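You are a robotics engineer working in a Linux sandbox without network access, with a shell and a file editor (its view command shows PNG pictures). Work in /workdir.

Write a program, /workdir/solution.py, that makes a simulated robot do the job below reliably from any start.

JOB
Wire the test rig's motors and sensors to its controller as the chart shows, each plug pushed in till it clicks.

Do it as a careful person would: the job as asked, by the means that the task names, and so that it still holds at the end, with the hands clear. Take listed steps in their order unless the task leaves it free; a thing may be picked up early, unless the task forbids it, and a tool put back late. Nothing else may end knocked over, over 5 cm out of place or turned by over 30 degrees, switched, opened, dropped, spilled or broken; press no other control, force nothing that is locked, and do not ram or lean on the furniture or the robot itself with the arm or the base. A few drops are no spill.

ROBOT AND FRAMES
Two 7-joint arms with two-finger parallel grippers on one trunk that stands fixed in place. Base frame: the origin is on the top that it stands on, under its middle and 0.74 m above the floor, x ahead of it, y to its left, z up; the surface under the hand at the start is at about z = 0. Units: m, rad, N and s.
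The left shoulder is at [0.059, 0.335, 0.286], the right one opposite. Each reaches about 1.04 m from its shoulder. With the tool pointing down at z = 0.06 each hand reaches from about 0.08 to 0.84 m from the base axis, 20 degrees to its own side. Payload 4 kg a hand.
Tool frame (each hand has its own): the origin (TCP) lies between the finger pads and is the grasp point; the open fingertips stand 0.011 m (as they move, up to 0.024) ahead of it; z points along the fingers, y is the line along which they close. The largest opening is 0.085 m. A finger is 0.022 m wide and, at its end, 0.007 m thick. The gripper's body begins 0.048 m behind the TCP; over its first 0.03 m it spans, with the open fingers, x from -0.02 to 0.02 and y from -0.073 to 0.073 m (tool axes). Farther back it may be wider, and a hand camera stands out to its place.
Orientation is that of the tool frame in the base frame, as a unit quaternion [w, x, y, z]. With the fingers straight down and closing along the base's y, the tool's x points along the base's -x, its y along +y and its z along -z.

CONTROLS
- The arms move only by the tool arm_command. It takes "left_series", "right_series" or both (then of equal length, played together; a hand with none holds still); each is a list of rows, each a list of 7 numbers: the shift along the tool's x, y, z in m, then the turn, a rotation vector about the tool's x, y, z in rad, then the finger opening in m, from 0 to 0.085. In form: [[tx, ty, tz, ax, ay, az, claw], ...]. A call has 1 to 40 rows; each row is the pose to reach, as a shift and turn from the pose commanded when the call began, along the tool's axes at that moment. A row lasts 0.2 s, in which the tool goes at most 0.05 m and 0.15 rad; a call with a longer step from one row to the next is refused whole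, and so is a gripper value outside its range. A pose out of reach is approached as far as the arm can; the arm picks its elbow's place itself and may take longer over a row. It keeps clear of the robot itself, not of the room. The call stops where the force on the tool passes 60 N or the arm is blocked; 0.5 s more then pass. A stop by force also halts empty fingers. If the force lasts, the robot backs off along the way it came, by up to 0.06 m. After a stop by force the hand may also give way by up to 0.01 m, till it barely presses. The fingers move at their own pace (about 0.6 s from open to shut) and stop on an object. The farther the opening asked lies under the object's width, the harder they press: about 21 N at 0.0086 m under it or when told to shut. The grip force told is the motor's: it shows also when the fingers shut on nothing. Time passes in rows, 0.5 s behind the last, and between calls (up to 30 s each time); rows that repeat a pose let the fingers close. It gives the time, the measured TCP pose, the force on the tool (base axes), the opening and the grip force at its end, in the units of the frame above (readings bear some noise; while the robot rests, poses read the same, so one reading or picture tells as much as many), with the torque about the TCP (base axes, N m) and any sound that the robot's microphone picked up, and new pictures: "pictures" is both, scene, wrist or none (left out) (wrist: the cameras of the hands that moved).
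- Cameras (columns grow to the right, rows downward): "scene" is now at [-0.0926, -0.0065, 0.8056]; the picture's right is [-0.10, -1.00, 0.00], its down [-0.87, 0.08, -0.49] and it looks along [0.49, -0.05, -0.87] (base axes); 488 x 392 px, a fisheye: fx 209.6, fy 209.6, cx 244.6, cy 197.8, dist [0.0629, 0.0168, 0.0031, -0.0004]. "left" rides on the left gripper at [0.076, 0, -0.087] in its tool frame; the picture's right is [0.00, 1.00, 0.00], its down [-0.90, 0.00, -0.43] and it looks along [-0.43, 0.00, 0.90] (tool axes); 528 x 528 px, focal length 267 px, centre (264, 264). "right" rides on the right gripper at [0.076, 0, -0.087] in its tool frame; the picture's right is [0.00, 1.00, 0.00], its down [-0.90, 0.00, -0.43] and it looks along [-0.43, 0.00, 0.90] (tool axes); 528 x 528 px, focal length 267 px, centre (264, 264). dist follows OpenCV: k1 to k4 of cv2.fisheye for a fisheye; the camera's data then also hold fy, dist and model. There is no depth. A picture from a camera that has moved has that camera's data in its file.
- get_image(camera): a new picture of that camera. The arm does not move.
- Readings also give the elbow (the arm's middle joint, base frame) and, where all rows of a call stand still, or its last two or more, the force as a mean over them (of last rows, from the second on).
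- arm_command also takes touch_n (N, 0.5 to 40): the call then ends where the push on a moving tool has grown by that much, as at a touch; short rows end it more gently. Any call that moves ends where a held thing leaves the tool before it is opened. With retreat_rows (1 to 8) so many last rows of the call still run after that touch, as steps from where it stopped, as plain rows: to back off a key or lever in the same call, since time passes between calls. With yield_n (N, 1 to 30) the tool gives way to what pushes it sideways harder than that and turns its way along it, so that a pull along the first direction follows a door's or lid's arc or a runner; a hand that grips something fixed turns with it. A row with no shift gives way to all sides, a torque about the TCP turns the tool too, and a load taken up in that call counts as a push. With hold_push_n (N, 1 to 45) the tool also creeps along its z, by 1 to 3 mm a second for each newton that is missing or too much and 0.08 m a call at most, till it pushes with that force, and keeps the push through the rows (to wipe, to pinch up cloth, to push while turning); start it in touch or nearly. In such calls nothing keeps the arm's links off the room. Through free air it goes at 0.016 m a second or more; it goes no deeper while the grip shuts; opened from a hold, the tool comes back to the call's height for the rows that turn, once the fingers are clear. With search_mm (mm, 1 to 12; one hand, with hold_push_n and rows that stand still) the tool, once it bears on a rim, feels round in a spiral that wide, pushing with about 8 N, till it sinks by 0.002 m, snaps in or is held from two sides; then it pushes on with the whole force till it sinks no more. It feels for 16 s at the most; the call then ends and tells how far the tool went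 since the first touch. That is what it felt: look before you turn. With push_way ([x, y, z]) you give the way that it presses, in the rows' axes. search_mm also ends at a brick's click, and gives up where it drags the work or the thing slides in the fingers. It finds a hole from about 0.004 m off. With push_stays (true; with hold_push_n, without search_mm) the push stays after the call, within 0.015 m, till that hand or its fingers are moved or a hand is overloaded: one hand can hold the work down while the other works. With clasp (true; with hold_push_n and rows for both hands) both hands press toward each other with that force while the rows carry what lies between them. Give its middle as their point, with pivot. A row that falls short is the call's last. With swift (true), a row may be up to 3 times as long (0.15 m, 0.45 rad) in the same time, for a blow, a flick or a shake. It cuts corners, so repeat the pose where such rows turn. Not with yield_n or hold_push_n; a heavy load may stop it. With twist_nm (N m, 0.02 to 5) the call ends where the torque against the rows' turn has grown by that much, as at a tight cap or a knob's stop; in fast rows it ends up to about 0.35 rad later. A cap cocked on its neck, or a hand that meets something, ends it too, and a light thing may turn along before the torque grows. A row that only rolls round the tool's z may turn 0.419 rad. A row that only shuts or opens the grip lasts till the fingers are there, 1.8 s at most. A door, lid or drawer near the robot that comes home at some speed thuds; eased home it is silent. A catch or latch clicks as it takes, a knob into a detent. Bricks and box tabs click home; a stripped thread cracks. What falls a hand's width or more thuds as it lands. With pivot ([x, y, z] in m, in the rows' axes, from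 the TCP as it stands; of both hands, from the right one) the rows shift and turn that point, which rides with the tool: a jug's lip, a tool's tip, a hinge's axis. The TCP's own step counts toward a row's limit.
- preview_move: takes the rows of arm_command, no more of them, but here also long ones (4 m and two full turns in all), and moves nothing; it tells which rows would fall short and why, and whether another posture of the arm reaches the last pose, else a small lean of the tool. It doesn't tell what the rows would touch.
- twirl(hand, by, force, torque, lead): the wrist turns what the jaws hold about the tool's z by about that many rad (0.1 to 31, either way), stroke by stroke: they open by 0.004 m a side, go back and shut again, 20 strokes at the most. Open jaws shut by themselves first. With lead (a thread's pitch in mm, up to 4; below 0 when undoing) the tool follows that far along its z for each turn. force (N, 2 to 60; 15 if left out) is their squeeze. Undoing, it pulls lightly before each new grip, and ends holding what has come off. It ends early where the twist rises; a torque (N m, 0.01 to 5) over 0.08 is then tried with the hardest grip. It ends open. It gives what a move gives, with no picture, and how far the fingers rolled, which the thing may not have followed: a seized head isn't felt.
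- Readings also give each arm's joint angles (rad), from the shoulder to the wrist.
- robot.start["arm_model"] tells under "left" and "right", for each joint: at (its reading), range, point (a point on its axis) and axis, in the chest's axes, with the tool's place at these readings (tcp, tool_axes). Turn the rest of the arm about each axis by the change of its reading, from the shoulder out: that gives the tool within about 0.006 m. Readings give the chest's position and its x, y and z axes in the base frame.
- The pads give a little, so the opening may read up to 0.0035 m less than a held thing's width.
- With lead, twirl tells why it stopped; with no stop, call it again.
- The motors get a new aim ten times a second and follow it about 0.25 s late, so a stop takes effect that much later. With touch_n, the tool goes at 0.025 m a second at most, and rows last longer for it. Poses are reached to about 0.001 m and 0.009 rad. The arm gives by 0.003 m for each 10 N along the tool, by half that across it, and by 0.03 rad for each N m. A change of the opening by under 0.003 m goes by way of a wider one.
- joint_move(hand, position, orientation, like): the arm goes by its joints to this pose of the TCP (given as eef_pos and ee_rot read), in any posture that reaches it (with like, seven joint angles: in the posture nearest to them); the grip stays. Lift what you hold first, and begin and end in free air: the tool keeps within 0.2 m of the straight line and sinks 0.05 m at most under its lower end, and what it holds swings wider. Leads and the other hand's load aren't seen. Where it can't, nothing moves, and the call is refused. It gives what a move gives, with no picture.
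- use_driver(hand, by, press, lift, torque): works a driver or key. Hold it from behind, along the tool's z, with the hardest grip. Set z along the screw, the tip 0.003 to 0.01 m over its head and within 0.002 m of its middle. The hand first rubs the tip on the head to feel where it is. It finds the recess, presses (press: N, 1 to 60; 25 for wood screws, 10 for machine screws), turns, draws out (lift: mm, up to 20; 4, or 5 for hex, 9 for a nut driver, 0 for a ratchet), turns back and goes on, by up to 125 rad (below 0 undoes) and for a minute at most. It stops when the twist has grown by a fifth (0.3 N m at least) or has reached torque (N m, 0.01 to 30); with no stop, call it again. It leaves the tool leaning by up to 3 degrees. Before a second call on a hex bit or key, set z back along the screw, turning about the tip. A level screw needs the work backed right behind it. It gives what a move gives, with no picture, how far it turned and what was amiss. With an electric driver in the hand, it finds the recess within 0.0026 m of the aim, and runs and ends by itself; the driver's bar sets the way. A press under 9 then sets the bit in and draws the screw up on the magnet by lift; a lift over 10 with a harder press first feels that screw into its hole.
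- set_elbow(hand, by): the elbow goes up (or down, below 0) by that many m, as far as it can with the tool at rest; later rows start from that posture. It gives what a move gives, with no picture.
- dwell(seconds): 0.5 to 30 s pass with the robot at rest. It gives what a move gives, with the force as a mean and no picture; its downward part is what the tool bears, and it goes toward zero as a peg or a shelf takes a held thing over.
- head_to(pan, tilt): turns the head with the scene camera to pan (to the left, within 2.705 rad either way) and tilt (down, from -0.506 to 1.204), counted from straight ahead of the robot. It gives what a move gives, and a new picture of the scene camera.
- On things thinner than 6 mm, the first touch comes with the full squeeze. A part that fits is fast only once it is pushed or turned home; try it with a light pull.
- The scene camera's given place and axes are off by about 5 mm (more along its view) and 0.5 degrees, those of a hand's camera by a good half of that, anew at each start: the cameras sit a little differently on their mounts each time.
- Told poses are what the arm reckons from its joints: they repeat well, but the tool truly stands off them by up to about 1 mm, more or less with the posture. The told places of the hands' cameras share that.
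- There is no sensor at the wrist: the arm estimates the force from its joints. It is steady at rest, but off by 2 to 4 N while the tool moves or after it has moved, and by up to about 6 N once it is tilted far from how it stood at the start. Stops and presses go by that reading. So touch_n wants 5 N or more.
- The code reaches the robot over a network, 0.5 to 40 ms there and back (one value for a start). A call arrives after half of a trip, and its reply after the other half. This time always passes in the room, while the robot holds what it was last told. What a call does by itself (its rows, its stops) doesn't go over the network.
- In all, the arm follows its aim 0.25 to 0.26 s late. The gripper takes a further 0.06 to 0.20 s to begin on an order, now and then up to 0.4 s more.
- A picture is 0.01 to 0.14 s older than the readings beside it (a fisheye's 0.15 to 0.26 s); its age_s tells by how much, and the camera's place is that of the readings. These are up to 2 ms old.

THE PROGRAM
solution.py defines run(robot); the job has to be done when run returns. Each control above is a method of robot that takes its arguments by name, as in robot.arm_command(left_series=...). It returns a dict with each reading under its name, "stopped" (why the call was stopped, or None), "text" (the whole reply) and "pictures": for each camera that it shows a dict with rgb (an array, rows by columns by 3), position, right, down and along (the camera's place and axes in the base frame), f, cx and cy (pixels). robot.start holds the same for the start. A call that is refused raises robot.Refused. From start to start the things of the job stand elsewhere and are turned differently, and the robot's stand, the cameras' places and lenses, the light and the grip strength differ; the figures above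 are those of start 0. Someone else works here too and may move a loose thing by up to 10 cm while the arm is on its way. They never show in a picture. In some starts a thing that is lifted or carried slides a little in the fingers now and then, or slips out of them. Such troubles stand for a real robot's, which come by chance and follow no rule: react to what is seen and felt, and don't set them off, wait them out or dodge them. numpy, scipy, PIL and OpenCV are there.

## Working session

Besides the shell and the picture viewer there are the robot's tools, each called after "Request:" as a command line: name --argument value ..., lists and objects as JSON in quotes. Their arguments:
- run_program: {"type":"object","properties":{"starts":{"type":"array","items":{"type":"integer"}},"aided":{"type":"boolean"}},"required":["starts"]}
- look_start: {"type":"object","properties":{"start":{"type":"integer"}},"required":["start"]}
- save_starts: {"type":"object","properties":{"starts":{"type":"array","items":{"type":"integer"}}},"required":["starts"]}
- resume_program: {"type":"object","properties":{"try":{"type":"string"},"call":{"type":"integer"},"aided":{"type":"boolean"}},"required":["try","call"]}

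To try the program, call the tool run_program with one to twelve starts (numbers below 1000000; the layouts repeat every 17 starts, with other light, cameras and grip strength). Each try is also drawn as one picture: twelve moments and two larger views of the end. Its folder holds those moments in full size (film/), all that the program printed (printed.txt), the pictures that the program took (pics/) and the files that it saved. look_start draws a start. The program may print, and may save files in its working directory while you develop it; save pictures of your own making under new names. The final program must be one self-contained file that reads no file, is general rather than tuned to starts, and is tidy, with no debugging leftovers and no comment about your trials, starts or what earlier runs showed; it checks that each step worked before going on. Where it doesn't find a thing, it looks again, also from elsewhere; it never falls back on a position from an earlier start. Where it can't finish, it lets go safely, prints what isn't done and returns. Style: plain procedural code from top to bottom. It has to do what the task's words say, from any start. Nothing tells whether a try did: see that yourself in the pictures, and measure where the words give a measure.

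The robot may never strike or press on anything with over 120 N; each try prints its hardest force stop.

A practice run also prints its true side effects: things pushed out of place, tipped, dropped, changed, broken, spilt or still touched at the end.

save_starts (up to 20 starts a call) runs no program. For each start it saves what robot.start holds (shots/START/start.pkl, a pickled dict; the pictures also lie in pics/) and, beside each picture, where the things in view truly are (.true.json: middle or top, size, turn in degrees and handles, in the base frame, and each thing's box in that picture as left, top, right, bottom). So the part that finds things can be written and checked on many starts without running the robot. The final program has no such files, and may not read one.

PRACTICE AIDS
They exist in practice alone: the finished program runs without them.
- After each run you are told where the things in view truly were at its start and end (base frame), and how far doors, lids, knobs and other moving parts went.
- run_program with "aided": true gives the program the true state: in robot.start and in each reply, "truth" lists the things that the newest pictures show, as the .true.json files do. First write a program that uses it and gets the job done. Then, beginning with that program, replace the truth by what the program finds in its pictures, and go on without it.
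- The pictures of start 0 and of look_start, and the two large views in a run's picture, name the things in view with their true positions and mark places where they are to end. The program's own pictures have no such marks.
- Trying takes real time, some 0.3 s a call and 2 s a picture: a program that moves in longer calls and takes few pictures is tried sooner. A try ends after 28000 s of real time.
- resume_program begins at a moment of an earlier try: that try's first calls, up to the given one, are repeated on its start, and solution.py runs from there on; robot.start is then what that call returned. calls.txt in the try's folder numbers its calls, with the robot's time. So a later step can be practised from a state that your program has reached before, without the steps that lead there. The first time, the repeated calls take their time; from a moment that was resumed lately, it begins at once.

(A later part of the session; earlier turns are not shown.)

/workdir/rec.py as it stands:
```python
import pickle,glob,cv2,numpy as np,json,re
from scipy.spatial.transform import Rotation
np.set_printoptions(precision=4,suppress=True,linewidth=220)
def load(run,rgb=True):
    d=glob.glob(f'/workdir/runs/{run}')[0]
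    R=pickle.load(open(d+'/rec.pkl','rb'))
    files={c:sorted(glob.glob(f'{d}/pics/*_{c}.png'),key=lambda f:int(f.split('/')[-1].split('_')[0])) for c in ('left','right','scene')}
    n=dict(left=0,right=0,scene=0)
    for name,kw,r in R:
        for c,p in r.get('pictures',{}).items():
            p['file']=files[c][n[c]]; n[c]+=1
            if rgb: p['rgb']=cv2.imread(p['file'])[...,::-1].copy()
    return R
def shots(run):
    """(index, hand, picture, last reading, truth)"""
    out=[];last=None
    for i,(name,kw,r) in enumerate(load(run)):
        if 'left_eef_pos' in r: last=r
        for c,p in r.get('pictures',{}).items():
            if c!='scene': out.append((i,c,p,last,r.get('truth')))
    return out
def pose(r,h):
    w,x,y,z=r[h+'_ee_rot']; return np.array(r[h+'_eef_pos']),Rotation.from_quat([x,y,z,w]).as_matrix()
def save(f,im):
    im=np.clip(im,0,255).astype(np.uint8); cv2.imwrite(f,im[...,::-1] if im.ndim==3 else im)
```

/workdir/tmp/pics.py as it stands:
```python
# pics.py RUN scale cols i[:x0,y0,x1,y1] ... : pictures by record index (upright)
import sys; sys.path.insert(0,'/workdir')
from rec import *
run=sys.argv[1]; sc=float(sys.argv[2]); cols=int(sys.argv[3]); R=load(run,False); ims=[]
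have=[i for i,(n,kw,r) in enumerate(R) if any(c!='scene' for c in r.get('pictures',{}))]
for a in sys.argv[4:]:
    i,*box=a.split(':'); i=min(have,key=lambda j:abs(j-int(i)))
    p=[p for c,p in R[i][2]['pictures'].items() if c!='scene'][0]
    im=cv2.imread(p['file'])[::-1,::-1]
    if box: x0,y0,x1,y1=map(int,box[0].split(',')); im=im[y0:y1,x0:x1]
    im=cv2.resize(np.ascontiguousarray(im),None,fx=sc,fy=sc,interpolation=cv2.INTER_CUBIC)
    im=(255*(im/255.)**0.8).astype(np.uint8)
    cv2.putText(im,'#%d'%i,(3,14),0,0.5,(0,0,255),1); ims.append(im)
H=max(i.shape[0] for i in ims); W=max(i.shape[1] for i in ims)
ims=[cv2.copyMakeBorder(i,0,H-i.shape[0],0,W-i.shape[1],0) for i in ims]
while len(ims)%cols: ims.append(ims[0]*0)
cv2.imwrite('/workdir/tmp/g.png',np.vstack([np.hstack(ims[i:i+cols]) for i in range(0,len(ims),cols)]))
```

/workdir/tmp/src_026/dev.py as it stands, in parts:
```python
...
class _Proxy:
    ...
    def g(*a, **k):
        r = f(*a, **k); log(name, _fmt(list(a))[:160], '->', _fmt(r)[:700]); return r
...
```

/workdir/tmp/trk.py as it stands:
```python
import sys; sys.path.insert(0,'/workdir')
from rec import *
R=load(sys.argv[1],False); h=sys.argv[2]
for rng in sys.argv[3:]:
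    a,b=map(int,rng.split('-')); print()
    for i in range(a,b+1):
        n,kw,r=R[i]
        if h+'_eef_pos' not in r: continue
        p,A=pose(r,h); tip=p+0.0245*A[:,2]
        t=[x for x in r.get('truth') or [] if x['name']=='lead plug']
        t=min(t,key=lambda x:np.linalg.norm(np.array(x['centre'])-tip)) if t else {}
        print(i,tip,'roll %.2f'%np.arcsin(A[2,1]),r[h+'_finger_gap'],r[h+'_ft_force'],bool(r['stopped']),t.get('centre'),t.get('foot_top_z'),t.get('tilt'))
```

Request:
run_program --starts '[173,190,207,224,170,187,166,183,177,174,172,165]' --aided true

```text
start 173: the program ran to its end; ended at 836 s after 438 calls; force stops 0; side effects: none; picture: runs/029_start173/film.png
truly, at the start (base frame, m): black lead middle [0.166, 0.038, 0.003]; lead plug middle [0.202, 0.256, 0.007], turned -9.0 degrees; lead plug middle [0.13, -0.181, 0.007], turned 171.0 degrees; black lead middle [0.233, 0.103, 0.003]; lead plug middle [0.243, 0.324, 0.007], turned -3.0 degrees; lead plug middle [0.223, -0.119, 0.007], turned 177.0 degrees; black lead middle [0.269, 0.052, 0.003]; lead plug middle [0.277, 0.273, 0.007], turned -2.0 degrees; lead plug middle [0.261, -0.169, 0.007], turned 178.0 degrees; black lead middle [0.333, 0.166, 0.004]; lead plug middle [0.352, 0.386, 0.007], turned -5.0 degrees; lead plug middle [0.316, -0.054, 0.007], turned 175.0 degrees; black lead middle [0.333, 0.009, 0.004]; lead plug middle [0.344, 0.228, 0.007], turned -7.0 degrees; lead plug middle [0.32, -0.212, 0.007], turned 175.0 degrees; test rig middle [0.436, 0.014, 0.043], turned -89.0 degrees
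truly, at the end (base frame, m): black lead middle [0.306, 0.109, 0.035]; lead plug middle [0.362, 0.277, 0.036], turned -84.0 degrees; lead plug middle [0.366, 0.047, 0.036], turned -90.0 degrees; black lead middle [0.27, -0.119, 0.022]; lead plug middle [0.366, 0.014, 0.036], turned -89.0 degrees; lead plug middle [0.368, -0.251, 0.036], turned -92.0 degrees; black lead middle [0.253, -0.068, 0.017]; lead plug middle [0.367, -0.019, 0.036], turned -89.0 degrees; lead plug middle [0.368, -0.122, 0.036], turned -89.0 degrees; black lead middle [0.294, 0.107, 0.017]; lead plug middle [0.364, 0.199, 0.036], turned -89.0 degrees; lead plug middle [0.365, 0.078, 0.035], turned -83.0 degrees; black lead middle [0.329, -0.037, 0.029]; lead plug middle [0.366, -0.051, 0.036], turned -93.0 degrees; lead plug middle [0.368, -0.185, 0.036], turned -93.0 degrees

start 190: the program ran to its end; ended at 999 s after 516 calls; force stops 0; side effects: none; picture: runs/029_start190/film.png
truly, at the start (base frame, m): black lead middle [0.166, 0.038, 0.003]; lead plug middle [0.129, -0.181, 0.007], turned 171.0 degrees; black lead middle [0.233, 0.103, 0.003]; lead plug middle [0.223, -0.119, 0.007], turned 177.0 degrees; black lead middle [0.269, 0.052, 0.003]; lead plug middle [0.277, 0.273, 0.007], turned -2.0 degrees; lead plug middle [0.261, -0.169, 0.007], turned 178.0 degrees; black lead middle [0.333, 0.166, 0.004]; lead plug middle [0.352, 0.386, 0.007], turned -5.0 degrees; lead plug middle [0.316, -0.054, 0.007], turned 175.0 degrees; black lead middle [0.333, 0.009, 0.004]; lead plug middle [0.344, 0.228, 0.007], turned -7.0 degrees; lead plug middle [0.32, -0.212, 0.007], turned 175.0 degrees; test rig middle [0.436, 0.014, 0.043], turned -89.0 degrees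; wiring chart middle [0.623, 0.017, 0.133], turned -91.0 degrees; cleaning caddy middle [0.38, 0.535, 0.023], turned -90.0 degrees
truly, at the end (base frame, m): black lead middle [0.268, -0.117, 0.022]; lead plug middle [0.365, 0.014, 0.036], turned -89.0 degrees; lead plug middle [0.367, -0.252, 0.036], turned -90.0 degrees; black lead middle [0.262, 0.16, 0.018]; lead plug middle [0.362, 0.279, 0.036], turned -89.0 degrees; lead plug middle [0.365, 0.047, 0.036], turned -91.0 degrees; black lead middle [0.251, -0.072, 0.016]; lead plug middle [0.366, -0.02, 0.036], turned -88.0 degrees; lead plug middle [0.367, -0.122, 0.036], turned -89.0 degrees; black lead middle [0.289, 0.107, 0.017]; lead plug middle [0.363, 0.199, 0.036], turned -89.0 degrees; lead plug middle [0.363, 0.077, 0.035], turned -82.0 degrees; black lead middle [0.329, -0.037, 0.03]; lead plug middle [0.366, -0.052, 0.036], turned -93.0 degrees; lead plug middle [0.367, -0.185, 0.036], turned -94.0 degrees

start 207: the program ran to its end; ended at 1016 s after 522 calls; force stops 0; side effects: none; picture: runs/029_start207/film.png
truly, at the start (base frame, m): black lead middle [0.166, 0.038, 0.003]; lead plug middle [0.13, -0.181, 0.007], turned 171.0 degrees; black lead middle [0.233, 0.103, 0.003]; black lead middle [0.269, 0.052, 0.003]; lead plug middle [0.277, 0.273, 0.007], turned -2.0 degrees; lead plug middle [0.261, -0.169, 0.007], turned 178.0 degrees; black lead middle [0.333, 0.166, 0.004]; lead plug middle [0.352, 0.386, 0.007], turned -5.0 degrees; lead plug middle [0.316, -0.054, 0.007], turned 175.0 degrees; black lead middle [0.333, 0.009, 0.004]; lead plug middle [0.344, 0.228, 0.007], turned -7.0 degrees; lead plug middle [0.32, -0.212, 0.007], turned 175.0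 degrees; test rig middle [0.436, 0.014, 0.043], turned -89.0 degrees; wiring chart middle [0.623, 0.017, 0.133], turned -91.0 degrees; cleaning caddy middle [0.38, 0.535, 0.023], turned -90.0 degrees
truly, at the end (base frame, m): black lead middle [0.283, 0.127, 0.024]; lead plug middle [0.363, 0.279, 0.036], turned -89.0 degrees; lead plug middle [0.365, 0.047, 0.036], turned -90.0 degrees; black lead middle [0.274, -0.113, 0.016]; lead plug middle [0.366, 0.014, 0.036], turned -89.0 degrees; lead plug middle [0.368, -0.251, 0.035], turned -90.0 degrees; black lead middle [0.253, -0.08, 0.015]; lead plug middle [0.366, -0.02, 0.036], turned -89.0 degrees; lead plug middle [0.367, -0.121, 0.036], turned -91.0 degrees; black lead middle [0.32, 0.003, 0.027]; lead plug middle [0.362, 0.196, 0.036], turned -82.0 degrees; lead plug middle [0.368, -0.185, 0.036], turned -93.0 degrees; black lead middle [0.31, 0.021, 0.023]; lead plug middle [0.366, -0.052, 0.036], turned -91.0 degrees; lead plug middle [0.365, 0.08, 0.036], turned -89.0 degrees

start 224: the program ran to its end; ended at 600 s after 302 calls; force stops 0; side effects: none; picture: runs/029_start224/film.png
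truly, at the start (base frame, m): black lead middle [0.166, 0.038, 0.003]; lead plug middle [0.202, 0.256, 0.007], turned -9.0 degrees; lead plug middle [0.129, -0.181, 0.007], turned 171.0 degrees; black lead middle [0.233, 0.103, 0.003]; lead plug middle [0.243, 0.324, 0.007], turned -3.0 degrees; lead plug middle [0.223, -0.119, 0.007], turned 177.0 degrees; black lead middle [0.269, 0.052, 0.003]; lead plug middle [0.277, 0.273, 0.007], turned -2.0 degrees; lead plug middle [0.261, -0.169, 0.007], turned 178.0 degrees; black lead middle [0.333, 0.166, 0.004]; lead plug middle [0.352, 0.386, 0.007], turned -5.0 degrees; lead plug middle [0.316, -0.054, 0.007], turned 175.0 degrees; black lead middle [0.333, 0.009, 0.004]; lead plug middle [0.344, 0.228, 0.007], turned -7.0 degrees; lead plug middle [0.32, -0.212, 0.007], turned 175.0 degrees; test rig middle [0.436, 0.014, 0.043], turned -89.0 degrees
truly, at the end (base frame, m): black lead middle [0.284, 0.123, 0.028]; lead plug middle [0.362, 0.278, 0.036], turned -87.0 degrees; lead plug middle [0.365, 0.047, 0.036], turned -90.0 degrees; black lead middle [0.271, -0.113, 0.022]; lead plug middle [0.365, 0.013, 0.036], turned -89.0 degrees; lead plug middle [0.367, -0.252, 0.035], turned -90.0 degrees; black lead middle [0.252, -0.067, 0.017]; lead plug middle [0.365, -0.02, 0.036], turned -88.0 degrees; lead plug middle [0.367, -0.122, 0.036], turned -89.0 degrees; black lead middle [0.293, 0.11, 0.018]; lead plug middle [0.363, 0.199, 0.036], turned -89.0 degrees; lead plug middle [0.363, 0.077, 0.035], turned -81.0 degrees; black lead middle [0.336, -0.031, 0.033]; lead plug middle [0.365, -0.051, 0.035], turned -96.0 degrees; lead plug middle [0.364, -0.183, 0.036], turned -101.0 degrees

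start 170: the program ran to its end; ended at 575 s after 274 calls; force stops 0; side effects: none; picture: runs/029_start170/film.png
truly, at the start (base frame, m): black lead middle [0.16, -0.123, 0.003]; lead plug middle [0.088, 0.084, 0.007], turned 16.0 degrees; lead plug middle [0.186, -0.334, 0.007], turned 171.0 degrees; black lead middle [0.15, 0.028, 0.004]; lead plug middle [0.184, 0.243, 0.007], turned 2.0 degrees; lead plug middle [0.102, -0.185, 0.007], turned 178.0 degrees; black lead middle [0.217, 0.031, 0.003]; lead plug middle [0.22, 0.253, 0.007], turned -1.0 degrees; lead plug middle [0.216, -0.19, 0.007], turned -180.0 degrees; black lead middle [0.242, -0.035, 0.003]; lead plug middle [0.244, 0.187, 0.007], turned -1.0 degrees; lead plug middle [0.24, -0.256, 0.007], turned 179.0 degrees; black lead middle [0.286, -0.038, 0.003]; lead plug middle [0.281, 0.184, 0.007], turned 1.0 degrees; lead plug middle [0.291, -0.259, 0.007], turned -179.0 degrees; wiring chart middle [0.582, -0.005, 0.133], turned -88.0 degrees
truly, at the end (base frame, m): black lead middle [0.215, -0.101, 0.017]; lead plug middle [0.331, -0.06, 0.036], turned -92.0 degrees; lead plug middle [0.328, -0.162, 0.036], turned -92.0 degrees; black lead middle [0.231, -0.156, 0.021]; lead plug middle [0.333, -0.027, 0.036], turned -92.0 degrees; lead plug middle [0.322, -0.292, 0.036], turned -93.0 degrees; black lead middle [0.246, 0.102, 0.014]; lead plug middle [0.342, 0.238, 0.036], turned -92.0 degrees; lead plug middle [0.333, 0.006, 0.036], turned -92.0 degrees; black lead middle [0.247, -0.105, 0.017]; lead plug middle [0.33, -0.093, 0.036], turned -92.0 degrees; lead plug middle [0.325, -0.226, 0.036], turned -93.0 degrees; black lead middle [0.264, 0.061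, 0.018]; lead plug middle [0.338, 0.158, 0.036], turned -91.0 degrees; lead plug middle [0.335, 0.039, 0.036], turned -92.0 degrees

start 187: the program ran to its end; ended at 572 s after 291 calls; force stops 0; side effects: none; picture: runs/029_start187/film.png
truly, at the start (base frame, m): black lead middle [0.16, -0.123, 0.003]; lead plug middle [0.088, 0.084, 0.007], turned 16.0 degrees; lead plug middle [0.186, -0.334, 0.007], turned 171.0 degrees; black lead middle [0.15, 0.028, 0.004]; lead plug middle [0.102, -0.185, 0.007], turned 178.0 degrees; black lead middle [0.217, 0.031, 0.003]; lead plug middle [0.22, 0.253, 0.007], turned -1.0 degrees; lead plug middle [0.216, -0.19, 0.007], turned -180.0 degrees; black lead middle [0.242, -0.035, 0.003]; lead plug middle [0.244, 0.187, 0.007], turned -1.0 degrees; lead plug middle [0.24, -0.256, 0.007], turned 179.0 degrees; black lead middle [0.286, -0.038, 0.003]; lead plug middle [0.281, 0.184, 0.007], turned 1.0 degrees; lead plug middle [0.291, -0.259, 0.007], turned -179.0 degrees; wiring chart middle [0.582, -0.005, 0.133], turned -88.0 degrees; test rig middle [0.401, -0.029, 0.043], turned -92.0 degrees
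truly, at the end (base frame, m): black lead middle [0.229, -0.154, 0.022]; lead plug middle [0.331, -0.027, 0.036], turned -92.0 degrees; lead plug middle [0.323, -0.292, 0.035], turned -92.0 degrees; black lead middle [0.233, 0.124, 0.018]; lead plug middle [0.339, 0.238, 0.036], turned -92.0 degrees; lead plug middle [0.332, 0.006, 0.036], turned -92.0 degrees; black lead middle [0.214, -0.107, 0.017]; lead plug middle [0.33, -0.06, 0.036], turned -92.0 degrees; lead plug middle [0.327, -0.163, 0.036], turned -92.0 degrees; black lead middle [0.235, 0.067, 0.014]; lead plug middle [0.336, 0.158, 0.036], turned -92.0 degrees; lead plug middle [0.333, 0.038, 0.036], turned -91.0 degrees; black lead middle [0.249, -0.106, 0.018]; lead plug middle [0.329, -0.093, 0.036], turned -92.0 degrees; lead plug middle [0.325, -0.227, 0.036], turned -93.0 degrees

start 166: the program ran to its end; ended at 1064 s after 570 calls; force stops 2, the hardest at 1060 N; side effects: none; picture: runs/029_start166/film.png
truly, at the start (base frame, m): black lead middle [0.208, -0.038, 0.003]; lead plug middle [0.215, 0.181, 0.007], turned -4.0 degrees; black lead middle [0.19, 0.065, 0.005]; lead plug middle [0.156, 0.283, 0.007], turned 9.0 degrees; lead plug middle [0.238, -0.149, 0.007], turned -157.0 degrees; black lead middle [0.285, 0.092, 0.003]; lead plug middle [0.271, 0.311, 0.007], turned 9.0 degrees; lead plug middle [0.291, -0.13, 0.007], turned -177.0 degrees; black lead middle [0.259, 0.002, 0.003]; lead plug middle [0.245, 0.222, 0.007], turned 10.0 degrees; black lead middle [0.337, -0.008, 0.003]; lead plug middle [0.325, 0.213, 0.007], turned 3.0 degrees; lead plug middle [0.35, -0.229, 0.007], turned -177.0 degrees; test rig middle [0.455, 0.024, 0.043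], turned -89.0 degrees; wiring chart middle [0.629, 0.06, 0.133], turned -89.0 degrees
truly, at the end (base frame, m): black lead middle [0.302, 0.007, 0.021]; lead plug middle [0.386, 0.023, 0.035], turned -92.0 degrees; lead plug middle [0.387, 0.055, 0.036], turned -88.0 degrees; black lead middle [0.28, -0.054, 0.009]; lead plug middle [0.284, 0.162, 0.007], turned -30.0 degrees; black lead middle [0.299, 0.095, 0.015]; lead plug middle [0.386, 0.088, 0.036], turned -87.0 degrees; black lead middle [0.276, -0.06, 0.015]; lead plug middle [0.387, -0.01, 0.036], turned -90.0 degrees; lead plug middle [0.389, -0.113, 0.036], turned -87.0 degrees; black lead middle [0.292, -0.075, 0.015]; lead plug middle [0.388, -0.044, 0.036], turned -90.0 degrees
Not done: the lead for row 2 of the chart is not plugged in at both ends.
Not done: the lead for row 3 of the chart is not plugged in at both ends.

start 183: the program ran to its end; ended at 786 s after 400 calls; force stops 0; side effects: none; picture: runs/029_start183/film.png
truly, at the start (base frame, m): black lead middle [0.208, -0.038, 0.003]; lead plug middle [0.215, 0.181, 0.007], turned -4.0 degrees; lead plug middle [0.216, -0.258, 0.007], turned -176.0 degrees; black lead middle [0.19, 0.065, 0.005]; lead plug middle [0.156, 0.283, 0.007], turned 9.0 degrees; lead plug middle [0.238, -0.149, 0.007], turned -157.0 degrees; black lead middle [0.285, 0.092, 0.003]; lead plug middle [0.271, 0.311, 0.007], turned 9.0 degrees; lead plug middle [0.291, -0.13, 0.007], turned -177.0 degrees; black lead middle [0.259, 0.002, 0.003]; lead plug middle [0.245, 0.222, 0.007], turned 10.0 degrees; lead plug middle [0.252, -0.22, 0.007], turned 177.0 degrees; black lead middle [0.337, -0.008, 0.003]; lead plug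 middle [0.325, 0.213, 0.007], turned 3.0 degrees; lead plug middle [0.35, -0.229, 0.007], turned -177.0 degrees; test rig middle [0.455, 0.024, 0.043], turned -89.0 degrees
truly, at the end (base frame, m): black lead middle [0.32, -0.072, 0.027]; lead plug middle [0.385, 0.022, 0.036], turned -86.0 degrees; lead plug middle [0.389, -0.241, 0.036], turned -93.0 degrees; black lead middle [0.315, 0.129, 0.025]; lead plug middle [0.384, 0.055, 0.037], turned 92.0 degrees; black lead middle [0.284, 0.112, 0.014]; black lead middle [0.273, -0.056, 0.016]; lead plug middle [0.386, -0.01, 0.036], turned -89.0 degrees; lead plug middle [0.388, -0.113, 0.036], turned -89.0 degrees; black lead middle [0.307, -0.055, 0.017]; lead plug middle [0.387, -0.043, 0.036], turned -90.0 degrees; lead plug middle [0.387, -0.177, 0.036], turned -92.0 degrees

start 177: the program ran to its end; ended at 684 s after 353 calls; force stops 0; side effects: none; picture: runs/029_start177/film.png
truly, at the start (base frame, m): black lead middle [0.122, -0.147, 0.003]; lead plug middle [0.079, 0.068, 0.007], turned 6.0 degrees; black lead middle [0.162, -0.004, 0.004]; lead plug middle [0.216, 0.21, 0.007], turned -14.0 degrees; lead plug middle [0.094, -0.215, 0.007], turned 157.0 degrees; black lead middle [0.219, -0.183, 0.004]; lead plug middle [0.214, -0.403, 0.007], turned 178.0 degrees; black lead middle [0.219, -0.097, 0.003]; lead plug middle [0.21, 0.123, 0.007], turned 2.0 degrees; lead plug middle [0.24, -0.316, 0.007], turned -177.0 degrees; black lead middle [0.292, -0.147, 0.003]; lead plug middle [0.289, -0.369, 0.007], turned 179.0 degrees; wiring chart middle [0.582, -0.175, 0.133], turned -90.0 degrees; test rig middle [0.391, -0.095, 0.043], turned -90.0 degrees
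truly, at the end (base frame, m): black lead middle [0.222, -0.225, 0.022]; lead plug middle [0.32, -0.095, 0.035], turned -90.0 degrees; lead plug middle [0.321, -0.36, 0.036], turned -90.0 degrees; black lead middle [0.218, 0.053, 0.019]; lead plug middle [0.32, 0.17, 0.036], turned -90.0 degrees; lead plug middle [0.32, -0.062, 0.036], turned -90.0 degrees; black lead middle [0.205, -0.178, 0.017]; lead plug middle [0.32, -0.128, 0.036], turned -89.0 degrees; lead plug middle [0.319, -0.23, 0.036], turned -90.0 degrees; black lead middle [0.218, 0.001, 0.014]; lead plug middle [0.32, 0.09, 0.036], turned -90.0 degrees; lead plug middle [0.32, -0.029, 0.036], turned -89.0 degrees; black lead middle [0.243, -0.171, 0.019]; lead plug middle [0.32, -0.161, 0.036], turned -91.0 degrees; lead plug middle [0.319, -0.294, 0.036], turned -92.0 degrees

start 174: the program ran to its end; ended at 854 s after 429 calls; force stops 0; side effects: none; picture: runs/029_start174/film.png
truly, at the start (base frame, m): black lead middle [0.136, 0.151, 0.003]; lead plug middle [0.145, -0.07, 0.007], turned -178.0 degrees; black lead middle [0.191, 0.169, 0.003]; lead plug middle [0.189, 0.391, 0.007], turned 0.0 degrees; lead plug middle [0.192, -0.052, 0.007], turned -180.0 degrees; black lead middle [0.231, 0.056, 0.003]; lead plug middle [0.21, 0.277, 0.007], turned 6.0 degrees; lead plug middle [0.256, -0.164, 0.007], turned -171.0 degrees; black lead middle [0.248, 0.147, 0.003]; lead plug middle [0.237, 0.369, 0.007], turned 2.0 degrees; lead plug middle [0.269, -0.073, 0.007], turned -170.0 degrees; black lead middle [0.303, 0.088, 0.003]; lead plug middle [0.304, 0.31, 0.007], turned 0.0 degrees; lead plug middle [0.303, -0.133, 0.007], turned 180.0 degrees; test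 rig middle [0.393, 0.102, 0.043], turned -90.0 degrees; wiring chart middle [0.582, 0.056, 0.133], turned -92.0 degrees
truly, at the end (base frame, m): black lead middle [0.218, 0.253, 0.018]; lead plug middle [0.321, 0.367, 0.036], turned -89.0 degrees; lead plug middle [0.323, 0.135, 0.036], turned -91.0 degrees; black lead middle [0.226, -0.032, 0.021]; lead plug middle [0.323, 0.102, 0.036], turned -90.0 degrees; lead plug middle [0.323, -0.163, 0.036], turned -90.0 degrees; black lead middle [0.225, 0.184, 0.016]; lead plug middle [0.322, 0.286, 0.036], turned -89.0 degrees; lead plug middle [0.323, 0.168, 0.036], turned -90.0 degrees; black lead middle [0.243, 0.024, 0.018]; lead plug middle [0.322, 0.036, 0.036], turned -90.0 degrees; lead plug middle [0.323, -0.098, 0.036], turned -90.0 degrees; black lead middle [0.214, 0.034, 0.016]; lead plug middle [0.323, 0.068, 0.036], turned -89.0 degrees; lead plug middle [0.323, -0.034, 0.036], turned -90.0 degrees

start 172: the program ran to its end; ended at 641 s after 332 calls; force stops 0; side effects: none; picture: runs/029_start172/film.png
truly, at the start (base frame, m): black lead middle [0.252, -0.086, 0.004]; lead plug middle [0.182, 0.122, 0.007], turned 15.0 degrees; lead plug middle [0.304, -0.298, 0.007], turned -165.0 degrees; black lead middle [0.215, 0.078, 0.003]; lead plug middle [0.208, 0.299, 0.007], turned 4.0 degrees; lead plug middle [0.201, -0.142, 0.007], turned 175.0 degrees; black lead middle [0.28, -0.03, 0.004]; lead plug middle [0.267, 0.187, 0.007], turned 14.0 degrees; lead plug middle [0.235, -0.244, 0.007], turned 161.0 degrees; black lead middle [0.304, 0.005, 0.003]; lead plug middle [0.309, 0.227, 0.007], turned -1.0 degrees; lead plug middle [0.298, -0.216, 0.007],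 turned 179.0 degrees; black lead middle [0.388, 0.148, 0.003]; lead plug middle [0.428, 0.366, 0.007], turned -11.0 degrees; lead plug middle [0.349, -0.07, 0.007], turned 170.0 degrees; test rig middle [0.448, 0.001, 0.045], turned -89.0 degrees
truly, at the end (base frame, m): black lead middle [0.303, -0.107, 0.022]; lead plug middle [0.403, 0.01, 0.036], turned -93.0 degrees; lead plug middle [0.387, -0.254, 0.036], turned -95.0 degrees; black lead middle [0.328, 0.132, 0.022]; lead plug middle [0.417, 0.274, 0.036], turned -92.0 degrees; lead plug middle [0.405, 0.044, 0.036], turned -94.0 degrees; black lead middle [0.284, -0.07, 0.016]; lead plug middle [0.401, -0.023, 0.036], turned -92.0 degrees; lead plug middle [0.396, -0.125, 0.036], turned -93.0 degrees; black lead middle [0.302, -0.078, 0.016]; lead plug middle [0.4, -0.055, 0.036], turned -94.0 degrees; lead plug middle [0.392, -0.19, 0.036], turned -93.0 degrees; black lead middle [0.315, 0.095, 0.017]; lead plug middle [0.413, 0.195, 0.036], turned -92.0 degrees; lead plug middle [0.407, 0.076, 0.036], turned -92.0 degrees

start 165: the program ran to its end; ended at 606 s after 318 calls; force stops 0; side effects: none; picture: runs/029_start165/film.png
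truly, at the start (base frame, m): black lead middle [0.169, 0.128, 0.003]; lead plug middle [0.137, -0.092, 0.007], turned 172.0 degrees; black lead middle [0.236, 0.218, 0.003]; lead plug middle [0.228, 0.439, 0.007], turned 2.0 degrees; lead plug middle [0.246, -0.004, 0.007], turned -177.0 degrees; black lead middle [0.246, 0.033, 0.003]; lead plug middle [0.273, 0.253, 0.007], turned -7.0 degrees; lead plug middle [0.219, -0.187, 0.007], turned 173.0 degrees; black lead middle [0.284, 0.054, 0.003]; lead plug middle [0.312, 0.274, 0.007], turned -7.0 degrees; lead plug middle [0.256, -0.166, 0.007], turned 173.0 degrees; black lead middle [0.377, -0.02, 0.003]; lead plug middle [0.34, 0.198, 0.007], turned 10.0 degrees; lead plug middle [0.414, -0.239, 0.007], turned -170.0 degrees; cleaning caddy middle [0.38, 0.585, 0.023], turned -90.0 degrees; test rig middle [0.448, 0.132, 0.043], turned -88.0 degrees
truly, at the end (base frame, m): black lead middle [0.273, 0.271, 0.02]; lead plug middle [0.368, 0.389, 0.036], turned -85.0 degrees; lead plug middle [0.386, 0.159, 0.036], turned -87.0 degrees; black lead middle [0.303, -0.015, 0.02]; lead plug middle [0.389, 0.125, 0.035], turned -85.0 degrees; lead plug middle [0.409, -0.139, 0.035], turned -86.0 degrees; black lead middle [0.286, 0.023, 0.014]; lead plug middle [0.392, 0.092, 0.036], turned -85.0 degrees; lead plug middle [0.4, -0.01, 0.036], turned -85.0 degrees; black lead middle [0.269, 0.227, 0.016]; lead plug middle [0.373, 0.31, 0.036], turned -85.0 degrees; lead plug middle [0.384, 0.191, 0.036], turned -85.0 degrees; black lead middle [0.29, -0.006, 0.017]; lead plug middle [0.395, 0.06, 0.036], turned -86.0 degrees; lead plug middle [0.406, -0.074, 0.036], turned -85.0 degrees
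```

```bash
cd /workdir; python3 tmp/verify.py 029; python3 tmp/lg.py 029_start166 190 600 | cut -c1-330; grep -h "real time" runs/029_*/log.txt runs/028_*/log.txt | awk '{printf "%d/%d ", $5, $7}'
```

```text
029_start165 OK  depth -71.3 res -1.3..0.9
029_start166 BAD [['1', 'B'], ['loose'], ['WHL', 'A'], ['2', 'TCH'], ['3']] depth -84.8 res -78.2..41.4
029_start170 OK  depth -70.8 res -0.9..0.8
029_start172 OK  depth -71.2 res -1.2..0.7
029_start173 OK  depth -71.3 res -0.8..0.8
029_start174 OK  depth -70.4 res -0.8..0.6
029_start177 OK  depth -71.1 res -0.9..1.2
029_start183 OK  depth -72.0 res -1.1..0.9
029_start187 OK  depth -70.0 res -0.4..0.2
029_start190 OK  depth -71.2 res -1.3..0.7
029_start207 BAD [['ARM', 'B'], ['1', 'RNG'], ['2', 'TCH'], ['WHL', 'COL'], ['3', 'A']] depth -70.7 res -1.3..0.6
029_start224 OK  depth -71.7 res -2.1..1.4
#191 insert right [.209 .113] 1.62 p .08 r . s -.002 c .4 T | cl .4 | p.116T | ok | CHECK .
#214 insert right [.169 .204] 1.87 p .08 r . s .263 c 7.1 T | s2.25 | p2.15F | s-1.54 | ok
#239 shift left [.301 -.121] -1.57 by:boot p .08 r . s .031 c 1.55 T [.316 -.046] -.98 | tot [] 1.37 . | cl .4 | gap 0.0084 tips 0.0065 | carry stopped [.299 -.047 .057] .008 [2.50 -3.7 -.6] | *pop,blocked* | *blocked* | POSTURE right [.55 -1.12 -1.82 1.06 -2.98 .436 -.84] | joint_move stopped=stopped (right hand): the arm was b
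#359 insert left [.284 -.278] -.469 p .08 r . s .031 c . T | 2/1 | tot [] 12.0 . | p1.39T | ok | empty .263 T -.002 -. | empty -.267 T -.002 .
#396 shift left [.276 .109 .002] 1.22 by:cable turn:3.1 p . r . s -.267 c 4.7 F [.259 .176] .79 | 1/2 | 1/2 | 1/2 | tot [] 12.0 . | tot [] 12.0 . | cl 4.2
#406 shift left [.274 .077 .002] 1.42 by:cable turn:3.1 p . r . s -.267 c 4.0 F [.249 .165] .79 | 1/2 | 1/2 | 1/2 | tot [] 12.0 . | tot [] 12.0 . | cl 1.79
#416 shift left [.276 .091 .002] 1.35 by:cable turn:3.1 p . r . s -.267 c 4.2 F [.246 .159] .79 | 1/2 | 1/2 | 1/2 | tot [] 12.0 . | tot [] 12.0 . | cl none
#426 shift left [.293 .139 .002] 1.32 by:cable turn:3.1 p . r . s -.267 c 3.8 F [.315 .053] .88 | 1/2 | 1/2 | 1/2 | tot [] 12.0 . | tot [] 12.0 . | cl none
#436 shift left [.282 .118 .002] 1.43 by:cable turn:3.1 p . r . s -.267 c 4.6 F [.319 .042] .84 | 1/2 | 1/2 | 1/2 | tot [] 12.0 . | tot [] 12.0 . | cl 4.6 | gap 0.0000 tips 0.0008
#463 shift left [.325 .163] .69 p .08 r . s .263 c 1.52 F [.31 .088] .64 | 1/2 | 1/2 | 1/2 | tot [] 12.0 . | tot [] 12.0 . | cl .93
#476 insert left [.325 .158] .66 p .08 r . s .263 c 1.20 T | 1/2 | 1/2 | 1/2 | tot [] 12.0 . | tot [] 12.0 . | cl .67 | fit -.2 .08 3.9 | carry stopped [.309 .161 .092] .015 [-.6 -4.7 -3.4]
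#501 shift left [.333 .156] .56 by:boot p .08 r . s -.267 c 1.24 T [.318 .096] .6 | 1/2 | 1/2 | 1/2 | tot [] 12.0 . | tot [] 12.0 . | cl .196 | gap 0.0071 tips 0.0045
#522 insert left [.302 .114] .68 p .08 r . s .263 c .098 T | 1/2 | 1/2 | 1/2 | tot [] 12.0 . | tot [] 12.0 . | cl none
#532 insert left [.304 .165] .68 p .08 r . s .263 c .4 T | 1/2 | 1/2 | 1/2 | tot [] 12.0 . | tot [] 12.0 . | cl .67 | carry stopped [.291 .16 .093] .015 [-.4 -6.6 -2.50]
#558 shift left [.246 .06 .002] 1.44 by:cable turn:3.1 p . r . s .263 c 1.94 T [.221 .09] .9 | 1/2 | 1/2 | 1/2 | tot [] 12.0 . | tot [] 12.0 . | gap 0.0000 tips 0.0017 | JAMMED left | NO PLAN | NO PLAN | NO PLAN | NO PLAN | NO PLAN
1236/75 5595/158 1168/70 1353/77 1902/119 1660/128 1318/94 1785/99 1121/75 2126/148 2205/142 1330/84 1184/57 1448/74 1254/75 1274/76 1556/93 1286/60 3563/252 1576/92 1144/57 1737/115 1367/67 1214/60 
```

```bash
cd /workdir && python3 tmp/lg.py 029_start207 0 420 | cut -c1-260
```

```text
REFUSED joint_move it found no way there; nothing moved
#30 insert left [.323 -.211] -1.66 p .08 r .1 s -.197 c -.66 T | gap 0.0156 tips 0.0046 | gap 0.0156 | roll .08 | p.93T | ok
#59 shift right [.342 .189] 1.22 by:boot p .08 r . s -.063 c 1.09 T [.297 .189] 1.62 | tot [23.6 23.6] .84 . | cl .375 | gap 0.0076 tips 0.0043
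#73 insert right [.293 .187] 1.60 p .08 r . s -.063 c .348 T | tot [25.2 25.2] .86 -. | p-.042T | ok | CHECK .
#97 shift right [.345 .33] 1.27 p .08 r -.33 s .188 c 1.22 T [.3 .344] 1.55 | gap 0.0164 tips 0.0064
#114 insert right [.299 .339] 1.59 p .08 r . s .188 c 1.45 T | p.68T | ok
#136 insert left [.256 -.103] -1.30 p .08 r . s .07 c .4 T | tot [13.4 26.6] 1.53 . | cl .4 | fit 4.6 . 3.3 | touch T [-.5 -3.8 -1.80] | no mouth | felt 1.21 | *pop* | rim 14.4 | s14.1 | second push | touch T [-1.10 .1 .1] | mouth [-2.03 -5.0] | felt -.77 | p-
#198 insert left [.302 -.135] .423 p .08 r . s .07 c . T | tot [4.6 12.6] 10.8 . | tot [0. 6.6] 12.0 . | cl .196 | fit . .1 3.6 | p.57T | ok | CHECK .
#219 insert left [.24 -.027] -1.36 p .08 r . s -.197 c .321 T | tot [6.2 11.3] 12.0 . | cl .4 | gap 0.0132 tips 0.0052 | righting 1 T | cl .4 | gap 0.0080 tips 0.0041
#245 insert left [.261 -.091] -.86 p .08 r . s -.197 c .179 T | tot [15.3 17.8] 12.0 . | cl .366 | gap 0.0128 tips 0.0052 | righting -1 T | cl .25 | gap 0.0084 tips 0.0053 | carry stopped [.251 -.184 .052] .008 [.9 5. -.4]
#277 shift left [.275 -.1 .002] -2.32 by:cable turn:. p . r . s -.197 c 1.04 F [.285 -.219] -1.52 | tot [2.31 16.9] 5.5 2.58 | cl none
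#283 shift left [.285 -.088 .002] -2.12 by:cable turn:. p . r . s -.197 c 1.10 F [.285 -.22] -1.52 | tot [2.89 17.1] 5.4 2.58 | cl none
#289 shift left [.264 -.111 .002] -2.35 by:cable turn:. p . r . s -.197 c 1.43 F [.284 -.22] -1.53 | tot [2.07 16.1] 5.5 2.58 | cl none
#304 shift left [.247 -.15] -1.41 by:boot p .08 r . s -.197 c 1.47 F [.247 -.225] -1.49 | tot [2.25 16.3] 5.7 2.58 | cl .468 | gap 0.0060 tips 0.0055 | *left the tool* | carry stopped [.236 -.093 .041] .005 [-1. .5 .2]
#321 shift left [.285 -.066 .002] -1.70 by:cable turn:. p . r . s -.197 c 1.17 T [.279 -.106] -1.77 | tot [3.5 17.4] 4.9 2.58 | gap 0.0020 tips 0.0007
#338 insert left [.281 -.115] -1.03 p .08 r . s -.197 c . T | tot [5.3 17.9] 12.0 . | p.447T | ok | CHECK .
#364 insert left [.246 -.15] -1.45 p .08 r . s -.132 c 3.1 T | p-.62T | ok
#387 insert right [.274 .243] 1.31 p .08 r . s -.03 c . T | tot [28.2 28.2] 1.02 . | p-.01T | ok | CHECK .
#410 insert right [.202 .253] 1.42 p .08 r . s .268 c 4.7 T
```

```bash
cd /workdir && awk -F'[# ]' '$2>=245 && $2<=360' runs/029_start166/log.txt | cut -c1-420 | sed 's/the readings are from after the stop//; s/| stopped in row.*//' | head -50; python3 tmp/trk.py 029_start166 left 246-256
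```

```text
#247 t498 gap 0.0084 tips 0.0065
#248 arm_command stopped=stopped in row 13 (left hand): the force on the tool changed by as much as was asked; the commanded pose now lies on the row's line, as far along as the tool got 
#248 t502 carry stopped [ 0.2992 -0.0469  0.0566] 0.0084 [ 2.5 -3.7 -0.6]
#250 arm_command stopped=stopped in row 6 (right hand): the force on the tool passed its limit at 1060 N (); the commanded pose is now the measured one | the right forearm leant on something, up to 141 N | hardest press of base, trunk or arm so far: 131 N 
#251 arm_command stopped=stopped in row 1 (right hand): the arm was blocked (forearm on something outside); the commanded pose is now the measured one | the right forearm leant on something, up to 149 N | heard: pop | hardest press of base, trunk or arm so far: 142 N 
#252 arm_command stopped=None | the right forearm leant on something, up to 18 N | hardest press of base, trunk or arm so far: 142 N
#253 arm_command stopped=None | the right forearm leant on something, up to 26 N | hardest press of base, trunk or arm so far: 142 N
#254 arm_command stopped=None | the right forearm leant on something, up to 33 N | hardest press of base, trunk or arm so far: 142 N
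#255 arm_command stopped=stopped in row 2 (right hand): the arm was blocked (forearm on something outside); the commanded pose is now the measured one | the right forearm leant on something, up to 49 N | hardest press of base, trunk or arm so far: 142 N 
#255 t522 POSTURE right [ 0.546 -1.124 -1.82   1.063 -2.976  0.436 -0.841]
#256 joint_move stopped=stopped (right hand): the arm was blocked (forearm on something outside); the commanded pose is now the measured one | the right forearm leant on something, up to 66 N | hardest press of base, trunk or arm so far: 142 N | stopped (right hand): the arm was blocked (forearm on something outside); the commanded pose is now the measured one
#257 arm_command stopped=stopped in row 2 (right hand): the arm was blocked (forearm on something outside); the commanded pose is now the measured one | the right forearm leant on something, up to 46 N | hardest press of base, trunk or arm so far: 142 N 
#258 joint_move stopped=stopped (right hand): the arm was blocked (forearm on something outside); the commanded pose is now the measured one | the right forearm leant on something, up to 63 N | hardest press of base, trunk or arm so far: 142 N | stopped (right hand): the arm was blocked (forearm on something outside); the commanded pose is now the measured one
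#259 arm_command stopped=stopped in row 2 (right hand): the arm was blocked (forearm on something outside); the commanded pose is now the measured one | the right forearm leant on something, up to 63 N | hardest press of base, trunk or arm so far: 142 N 
#260 joint_move stopped=stopped (right hand): the arm was blocked (forearm on something outside); the commanded pose is now the measured one | the right forearm leant on something, up to 64 N | hardest press of base, trunk or arm so far: 142 N | stopped (right hand): the arm was blocked (forearm on something outside); the commanded pose is now the measured one
#261 arm_command stopped=stopped in row 2 (right hand): the arm was blocked (forearm on something outside); the commanded pose is now the measured one | the right forearm leant on something, up to 56 N | hardest press of base, trunk or arm so far: 142 N 
#262 joint_move stopped=stopped (right hand): the arm was blocked (forearm on something outside); the commanded pose is now the measured one | the right forearm leant on something, up to 61 N | hardest press of base, trunk or arm so far: 142 N | stopped (right hand): the arm was blocked (forearm on something outside); the commanded pose is now the measured one
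#263 arm_command stopped=stopped in row 2 (right hand): the arm was blocked (forearm on something outside); the commanded pose is now the measured one | the right forearm leant on something, up to 50 N | hardest press of base, trunk or arm so far: 142 N 
#264 joint_move stopped=None | the right forearm leant on something, up to 22 N | hardest press of base, trunk or arm so far: 142 N
#265 arm_command stopped=None | hardest press of base, trunk or arm so far: 142 N
#266 arm_command stopped=None | hardest press of base, trunk or arm so far: 142 N
#268 arm_command stopped=None | hardest press of base, trunk or arm so far: 142 N
#269 arm_command stopped=None | hardest press of base, trunk or arm so far: 142 N
#271 arm_command stopped=None | hardest press of base, trunk or arm so far: 142 N
#272 arm_command stopped=None | hardest press of base, trunk or arm so far: 142 N
#273 t553 empty 0.0307 False 0.0010 0.0024
#273 t553 empty 0.0307 False 0.0015 0.0030
#274 arm_command stopped=None | hardest press of base, trunk or arm so far: 142 N
#275 arm_command stopped=None | hardest press of base, trunk or arm so far: 142 N
#276 arm_command stopped=None | hardest press of base, trunk or arm so far: 142 N
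#277 arm_command stopped=stopped in row 4 (left hand): the force on the tool changed by as much as was asked; the commanded pose now lies on the row's line, as far along as the tool got | hardest press of base, trunk or arm so far: 142 N 
#278 arm_command stopped=None | hardest press of base, trunk or arm so far: 142 N
#279 arm_command stopped=None | hardest press of base, trunk or arm so far: 142 N
#280 arm_command stopped=None | hardest press of base, trunk or arm so far: 142 N
#281 arm_command stopped=None | hardest press of base, trunk or arm so far: 142 N
#282 arm_command stopped=None | hardest press of base, trunk or arm so far: 142 N
#283 arm_command stopped=None | hardest press of base, trunk or arm so far: 142 N
#284 t579 hold fit -0.4000 0.0400 2.6017
#285 arm_command stopped=None | hardest press of base, trunk or arm so far: 142 N
#286 arm_command stopped=None | hardest press of base, trunk or arm so far: 142 N
#287 arm_command stopped=None | hardest press of base, trunk or arm so far: 142 N
#288 arm_command stopped=None | hardest press of base, trunk or arm so far: 142 N
#288 t595 JAMMED right
#288 t595 press_again [{left:0.2631 hue:[0.5911 0.2153] glyph:arr(400,) filled:True known:[[{at:[ 0.3007 -0.121   0.0065] yaw:-1.5721 sure:0.7377}, 0.0000]]}] -> False
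#289 arm_command stopped=None | hardest press of base, trunk or arm so far: 142 N
#290 arm_command stopped=None | hardest press of base, trunk or arm so far: 142 N
#291 arm_command stopped=None | hardest press of base, trunk or arm so far: 142 N
#292 arm_command stopped=None | hardest press of base, trunk or arm so far: 142 N
#293 arm_command stopped=None | hardest press of base, trunk or arm so far: 142 N
#294 arm_command stopped=None | heard: pop | hardest press of base, trunk or arm so far: 142 N

246 [ 0.2998 -0.095   0.0067] roll 0.01 0.0139 [0.5, -0.2, 1.2] False [0.302, -0.12, 0.009] [-0.003, 0.02] 78
247 [ 0.3009 -0.0953  0.0065] roll 0.01 0.0084 [2.3, -1.6, 0.9] False [0.299, -0.121, 0.009] [-0.003, 0.02] 78
248 [ 0.2999 -0.0491  0.0322] roll -0.00 0.0084 [2.5, -3.7, -0.6] True [0.307, -0.074, 0.035] [0.024, 0.046] 78
249 [ 0.3016 -0.0771  0.0329] roll 0.00 0.0084 [0.6, -0.1, -1.3] False [0.309, -0.102, 0.035] [0.024, 0.047] 78
250 [ 0.2976 -0.0756  0.0041] roll 0.01 0.0077 [-0.2, -1.8, -0.5] True [0.288, -0.101, -0.033] [-0.041, -0.025] 91
251 [ 0.2974 -0.0767  0.0062] roll -0.01 0.0077 [2.0, -0.3, 0.5] True [0.284, -0.117, -0.033] [-0.041, -0.025] 91
252 [ 0.2962 -0.0761  0.0253] roll -0.01 0.0043 [0.9, 0.3, -0.9] False [0.277, -0.125, -0.033] [-0.041, -0.025] 91
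253 [ 0.2962 -0.0761  0.0252] roll -0.01 0.0341 [0.9, 0.3, -1.5] False [0.276, -0.128, -0.033] [-0.041, -0.025] 91
254 [ 0.2959 -0.076   0.1462] roll -0.01 0.0344 [0.4, -1.4, -1.6] False [0.387, -0.043, 0.036] [0.029, 0.043] 90
255 [ 0.2958 -0.076   0.146 ] roll -0.01 0.0344 [0.2, -0.7, -1.0] True [0.387, -0.043, 0.036] [0.029, 0.043] 90
256 [ 0.2957 -0.0761  0.1461] roll -0.01 0.0344 [0.8, -0.6, -0.7] True [0.387, -0.043, 0.036] [0.029, 0.043] 90
```

```bash
cd /workdir && python3 tmp/lg.py 029_start207 130 200 | cut -c1-700;  python3 tmp/pics.py 029_start207 1.35 3 134:20,130,520,420 196:20,130,520,420 217:20,130,520,420; cp tmp/g.png tmp/g1.png; python3 tmp/pics.py 029_start166 1.1 3 237 241 330 357 ; python3 -c "
import cv2,numpy as np
a=cv2.imread('tmp/g1.png');b=cv2.imread('tmp/g.png');W=max(a.shape[1],b.shape[1])
cv2.imwrite('tmp/g.png',np.vstack([cv2.copyMakeBorder(x,0,0,0,W-x.shape[1],0) for x in (a,b)]))"
```

```text
#136 insert left [.256 -.103] -1.30 p .08 r . s .07 c .4 T | tot [13.4 26.6] 1.53 . | cl .4 | fit 4.6 . 3.3 | touch T [-.5 -3.8 -1.80] | no mouth | felt 1.21 | *pop* | rim 14.4 | s14.1 | second push | touch T [-1.10 .1 .1] | mouth [-2.03 -5.0] | felt -.77 | p-.83T | ok | empty -.197 T -. .002 | CHECK 6.2 | *pop* | UNPLUG T .015 [.3 0. .1]
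#198 insert left [.302 -.135] .423 p .08 r . s .07 c . T | tot [4.6 12.6] 10.8 . | tot [0. 6.6] 12.0 . | cl .196
```

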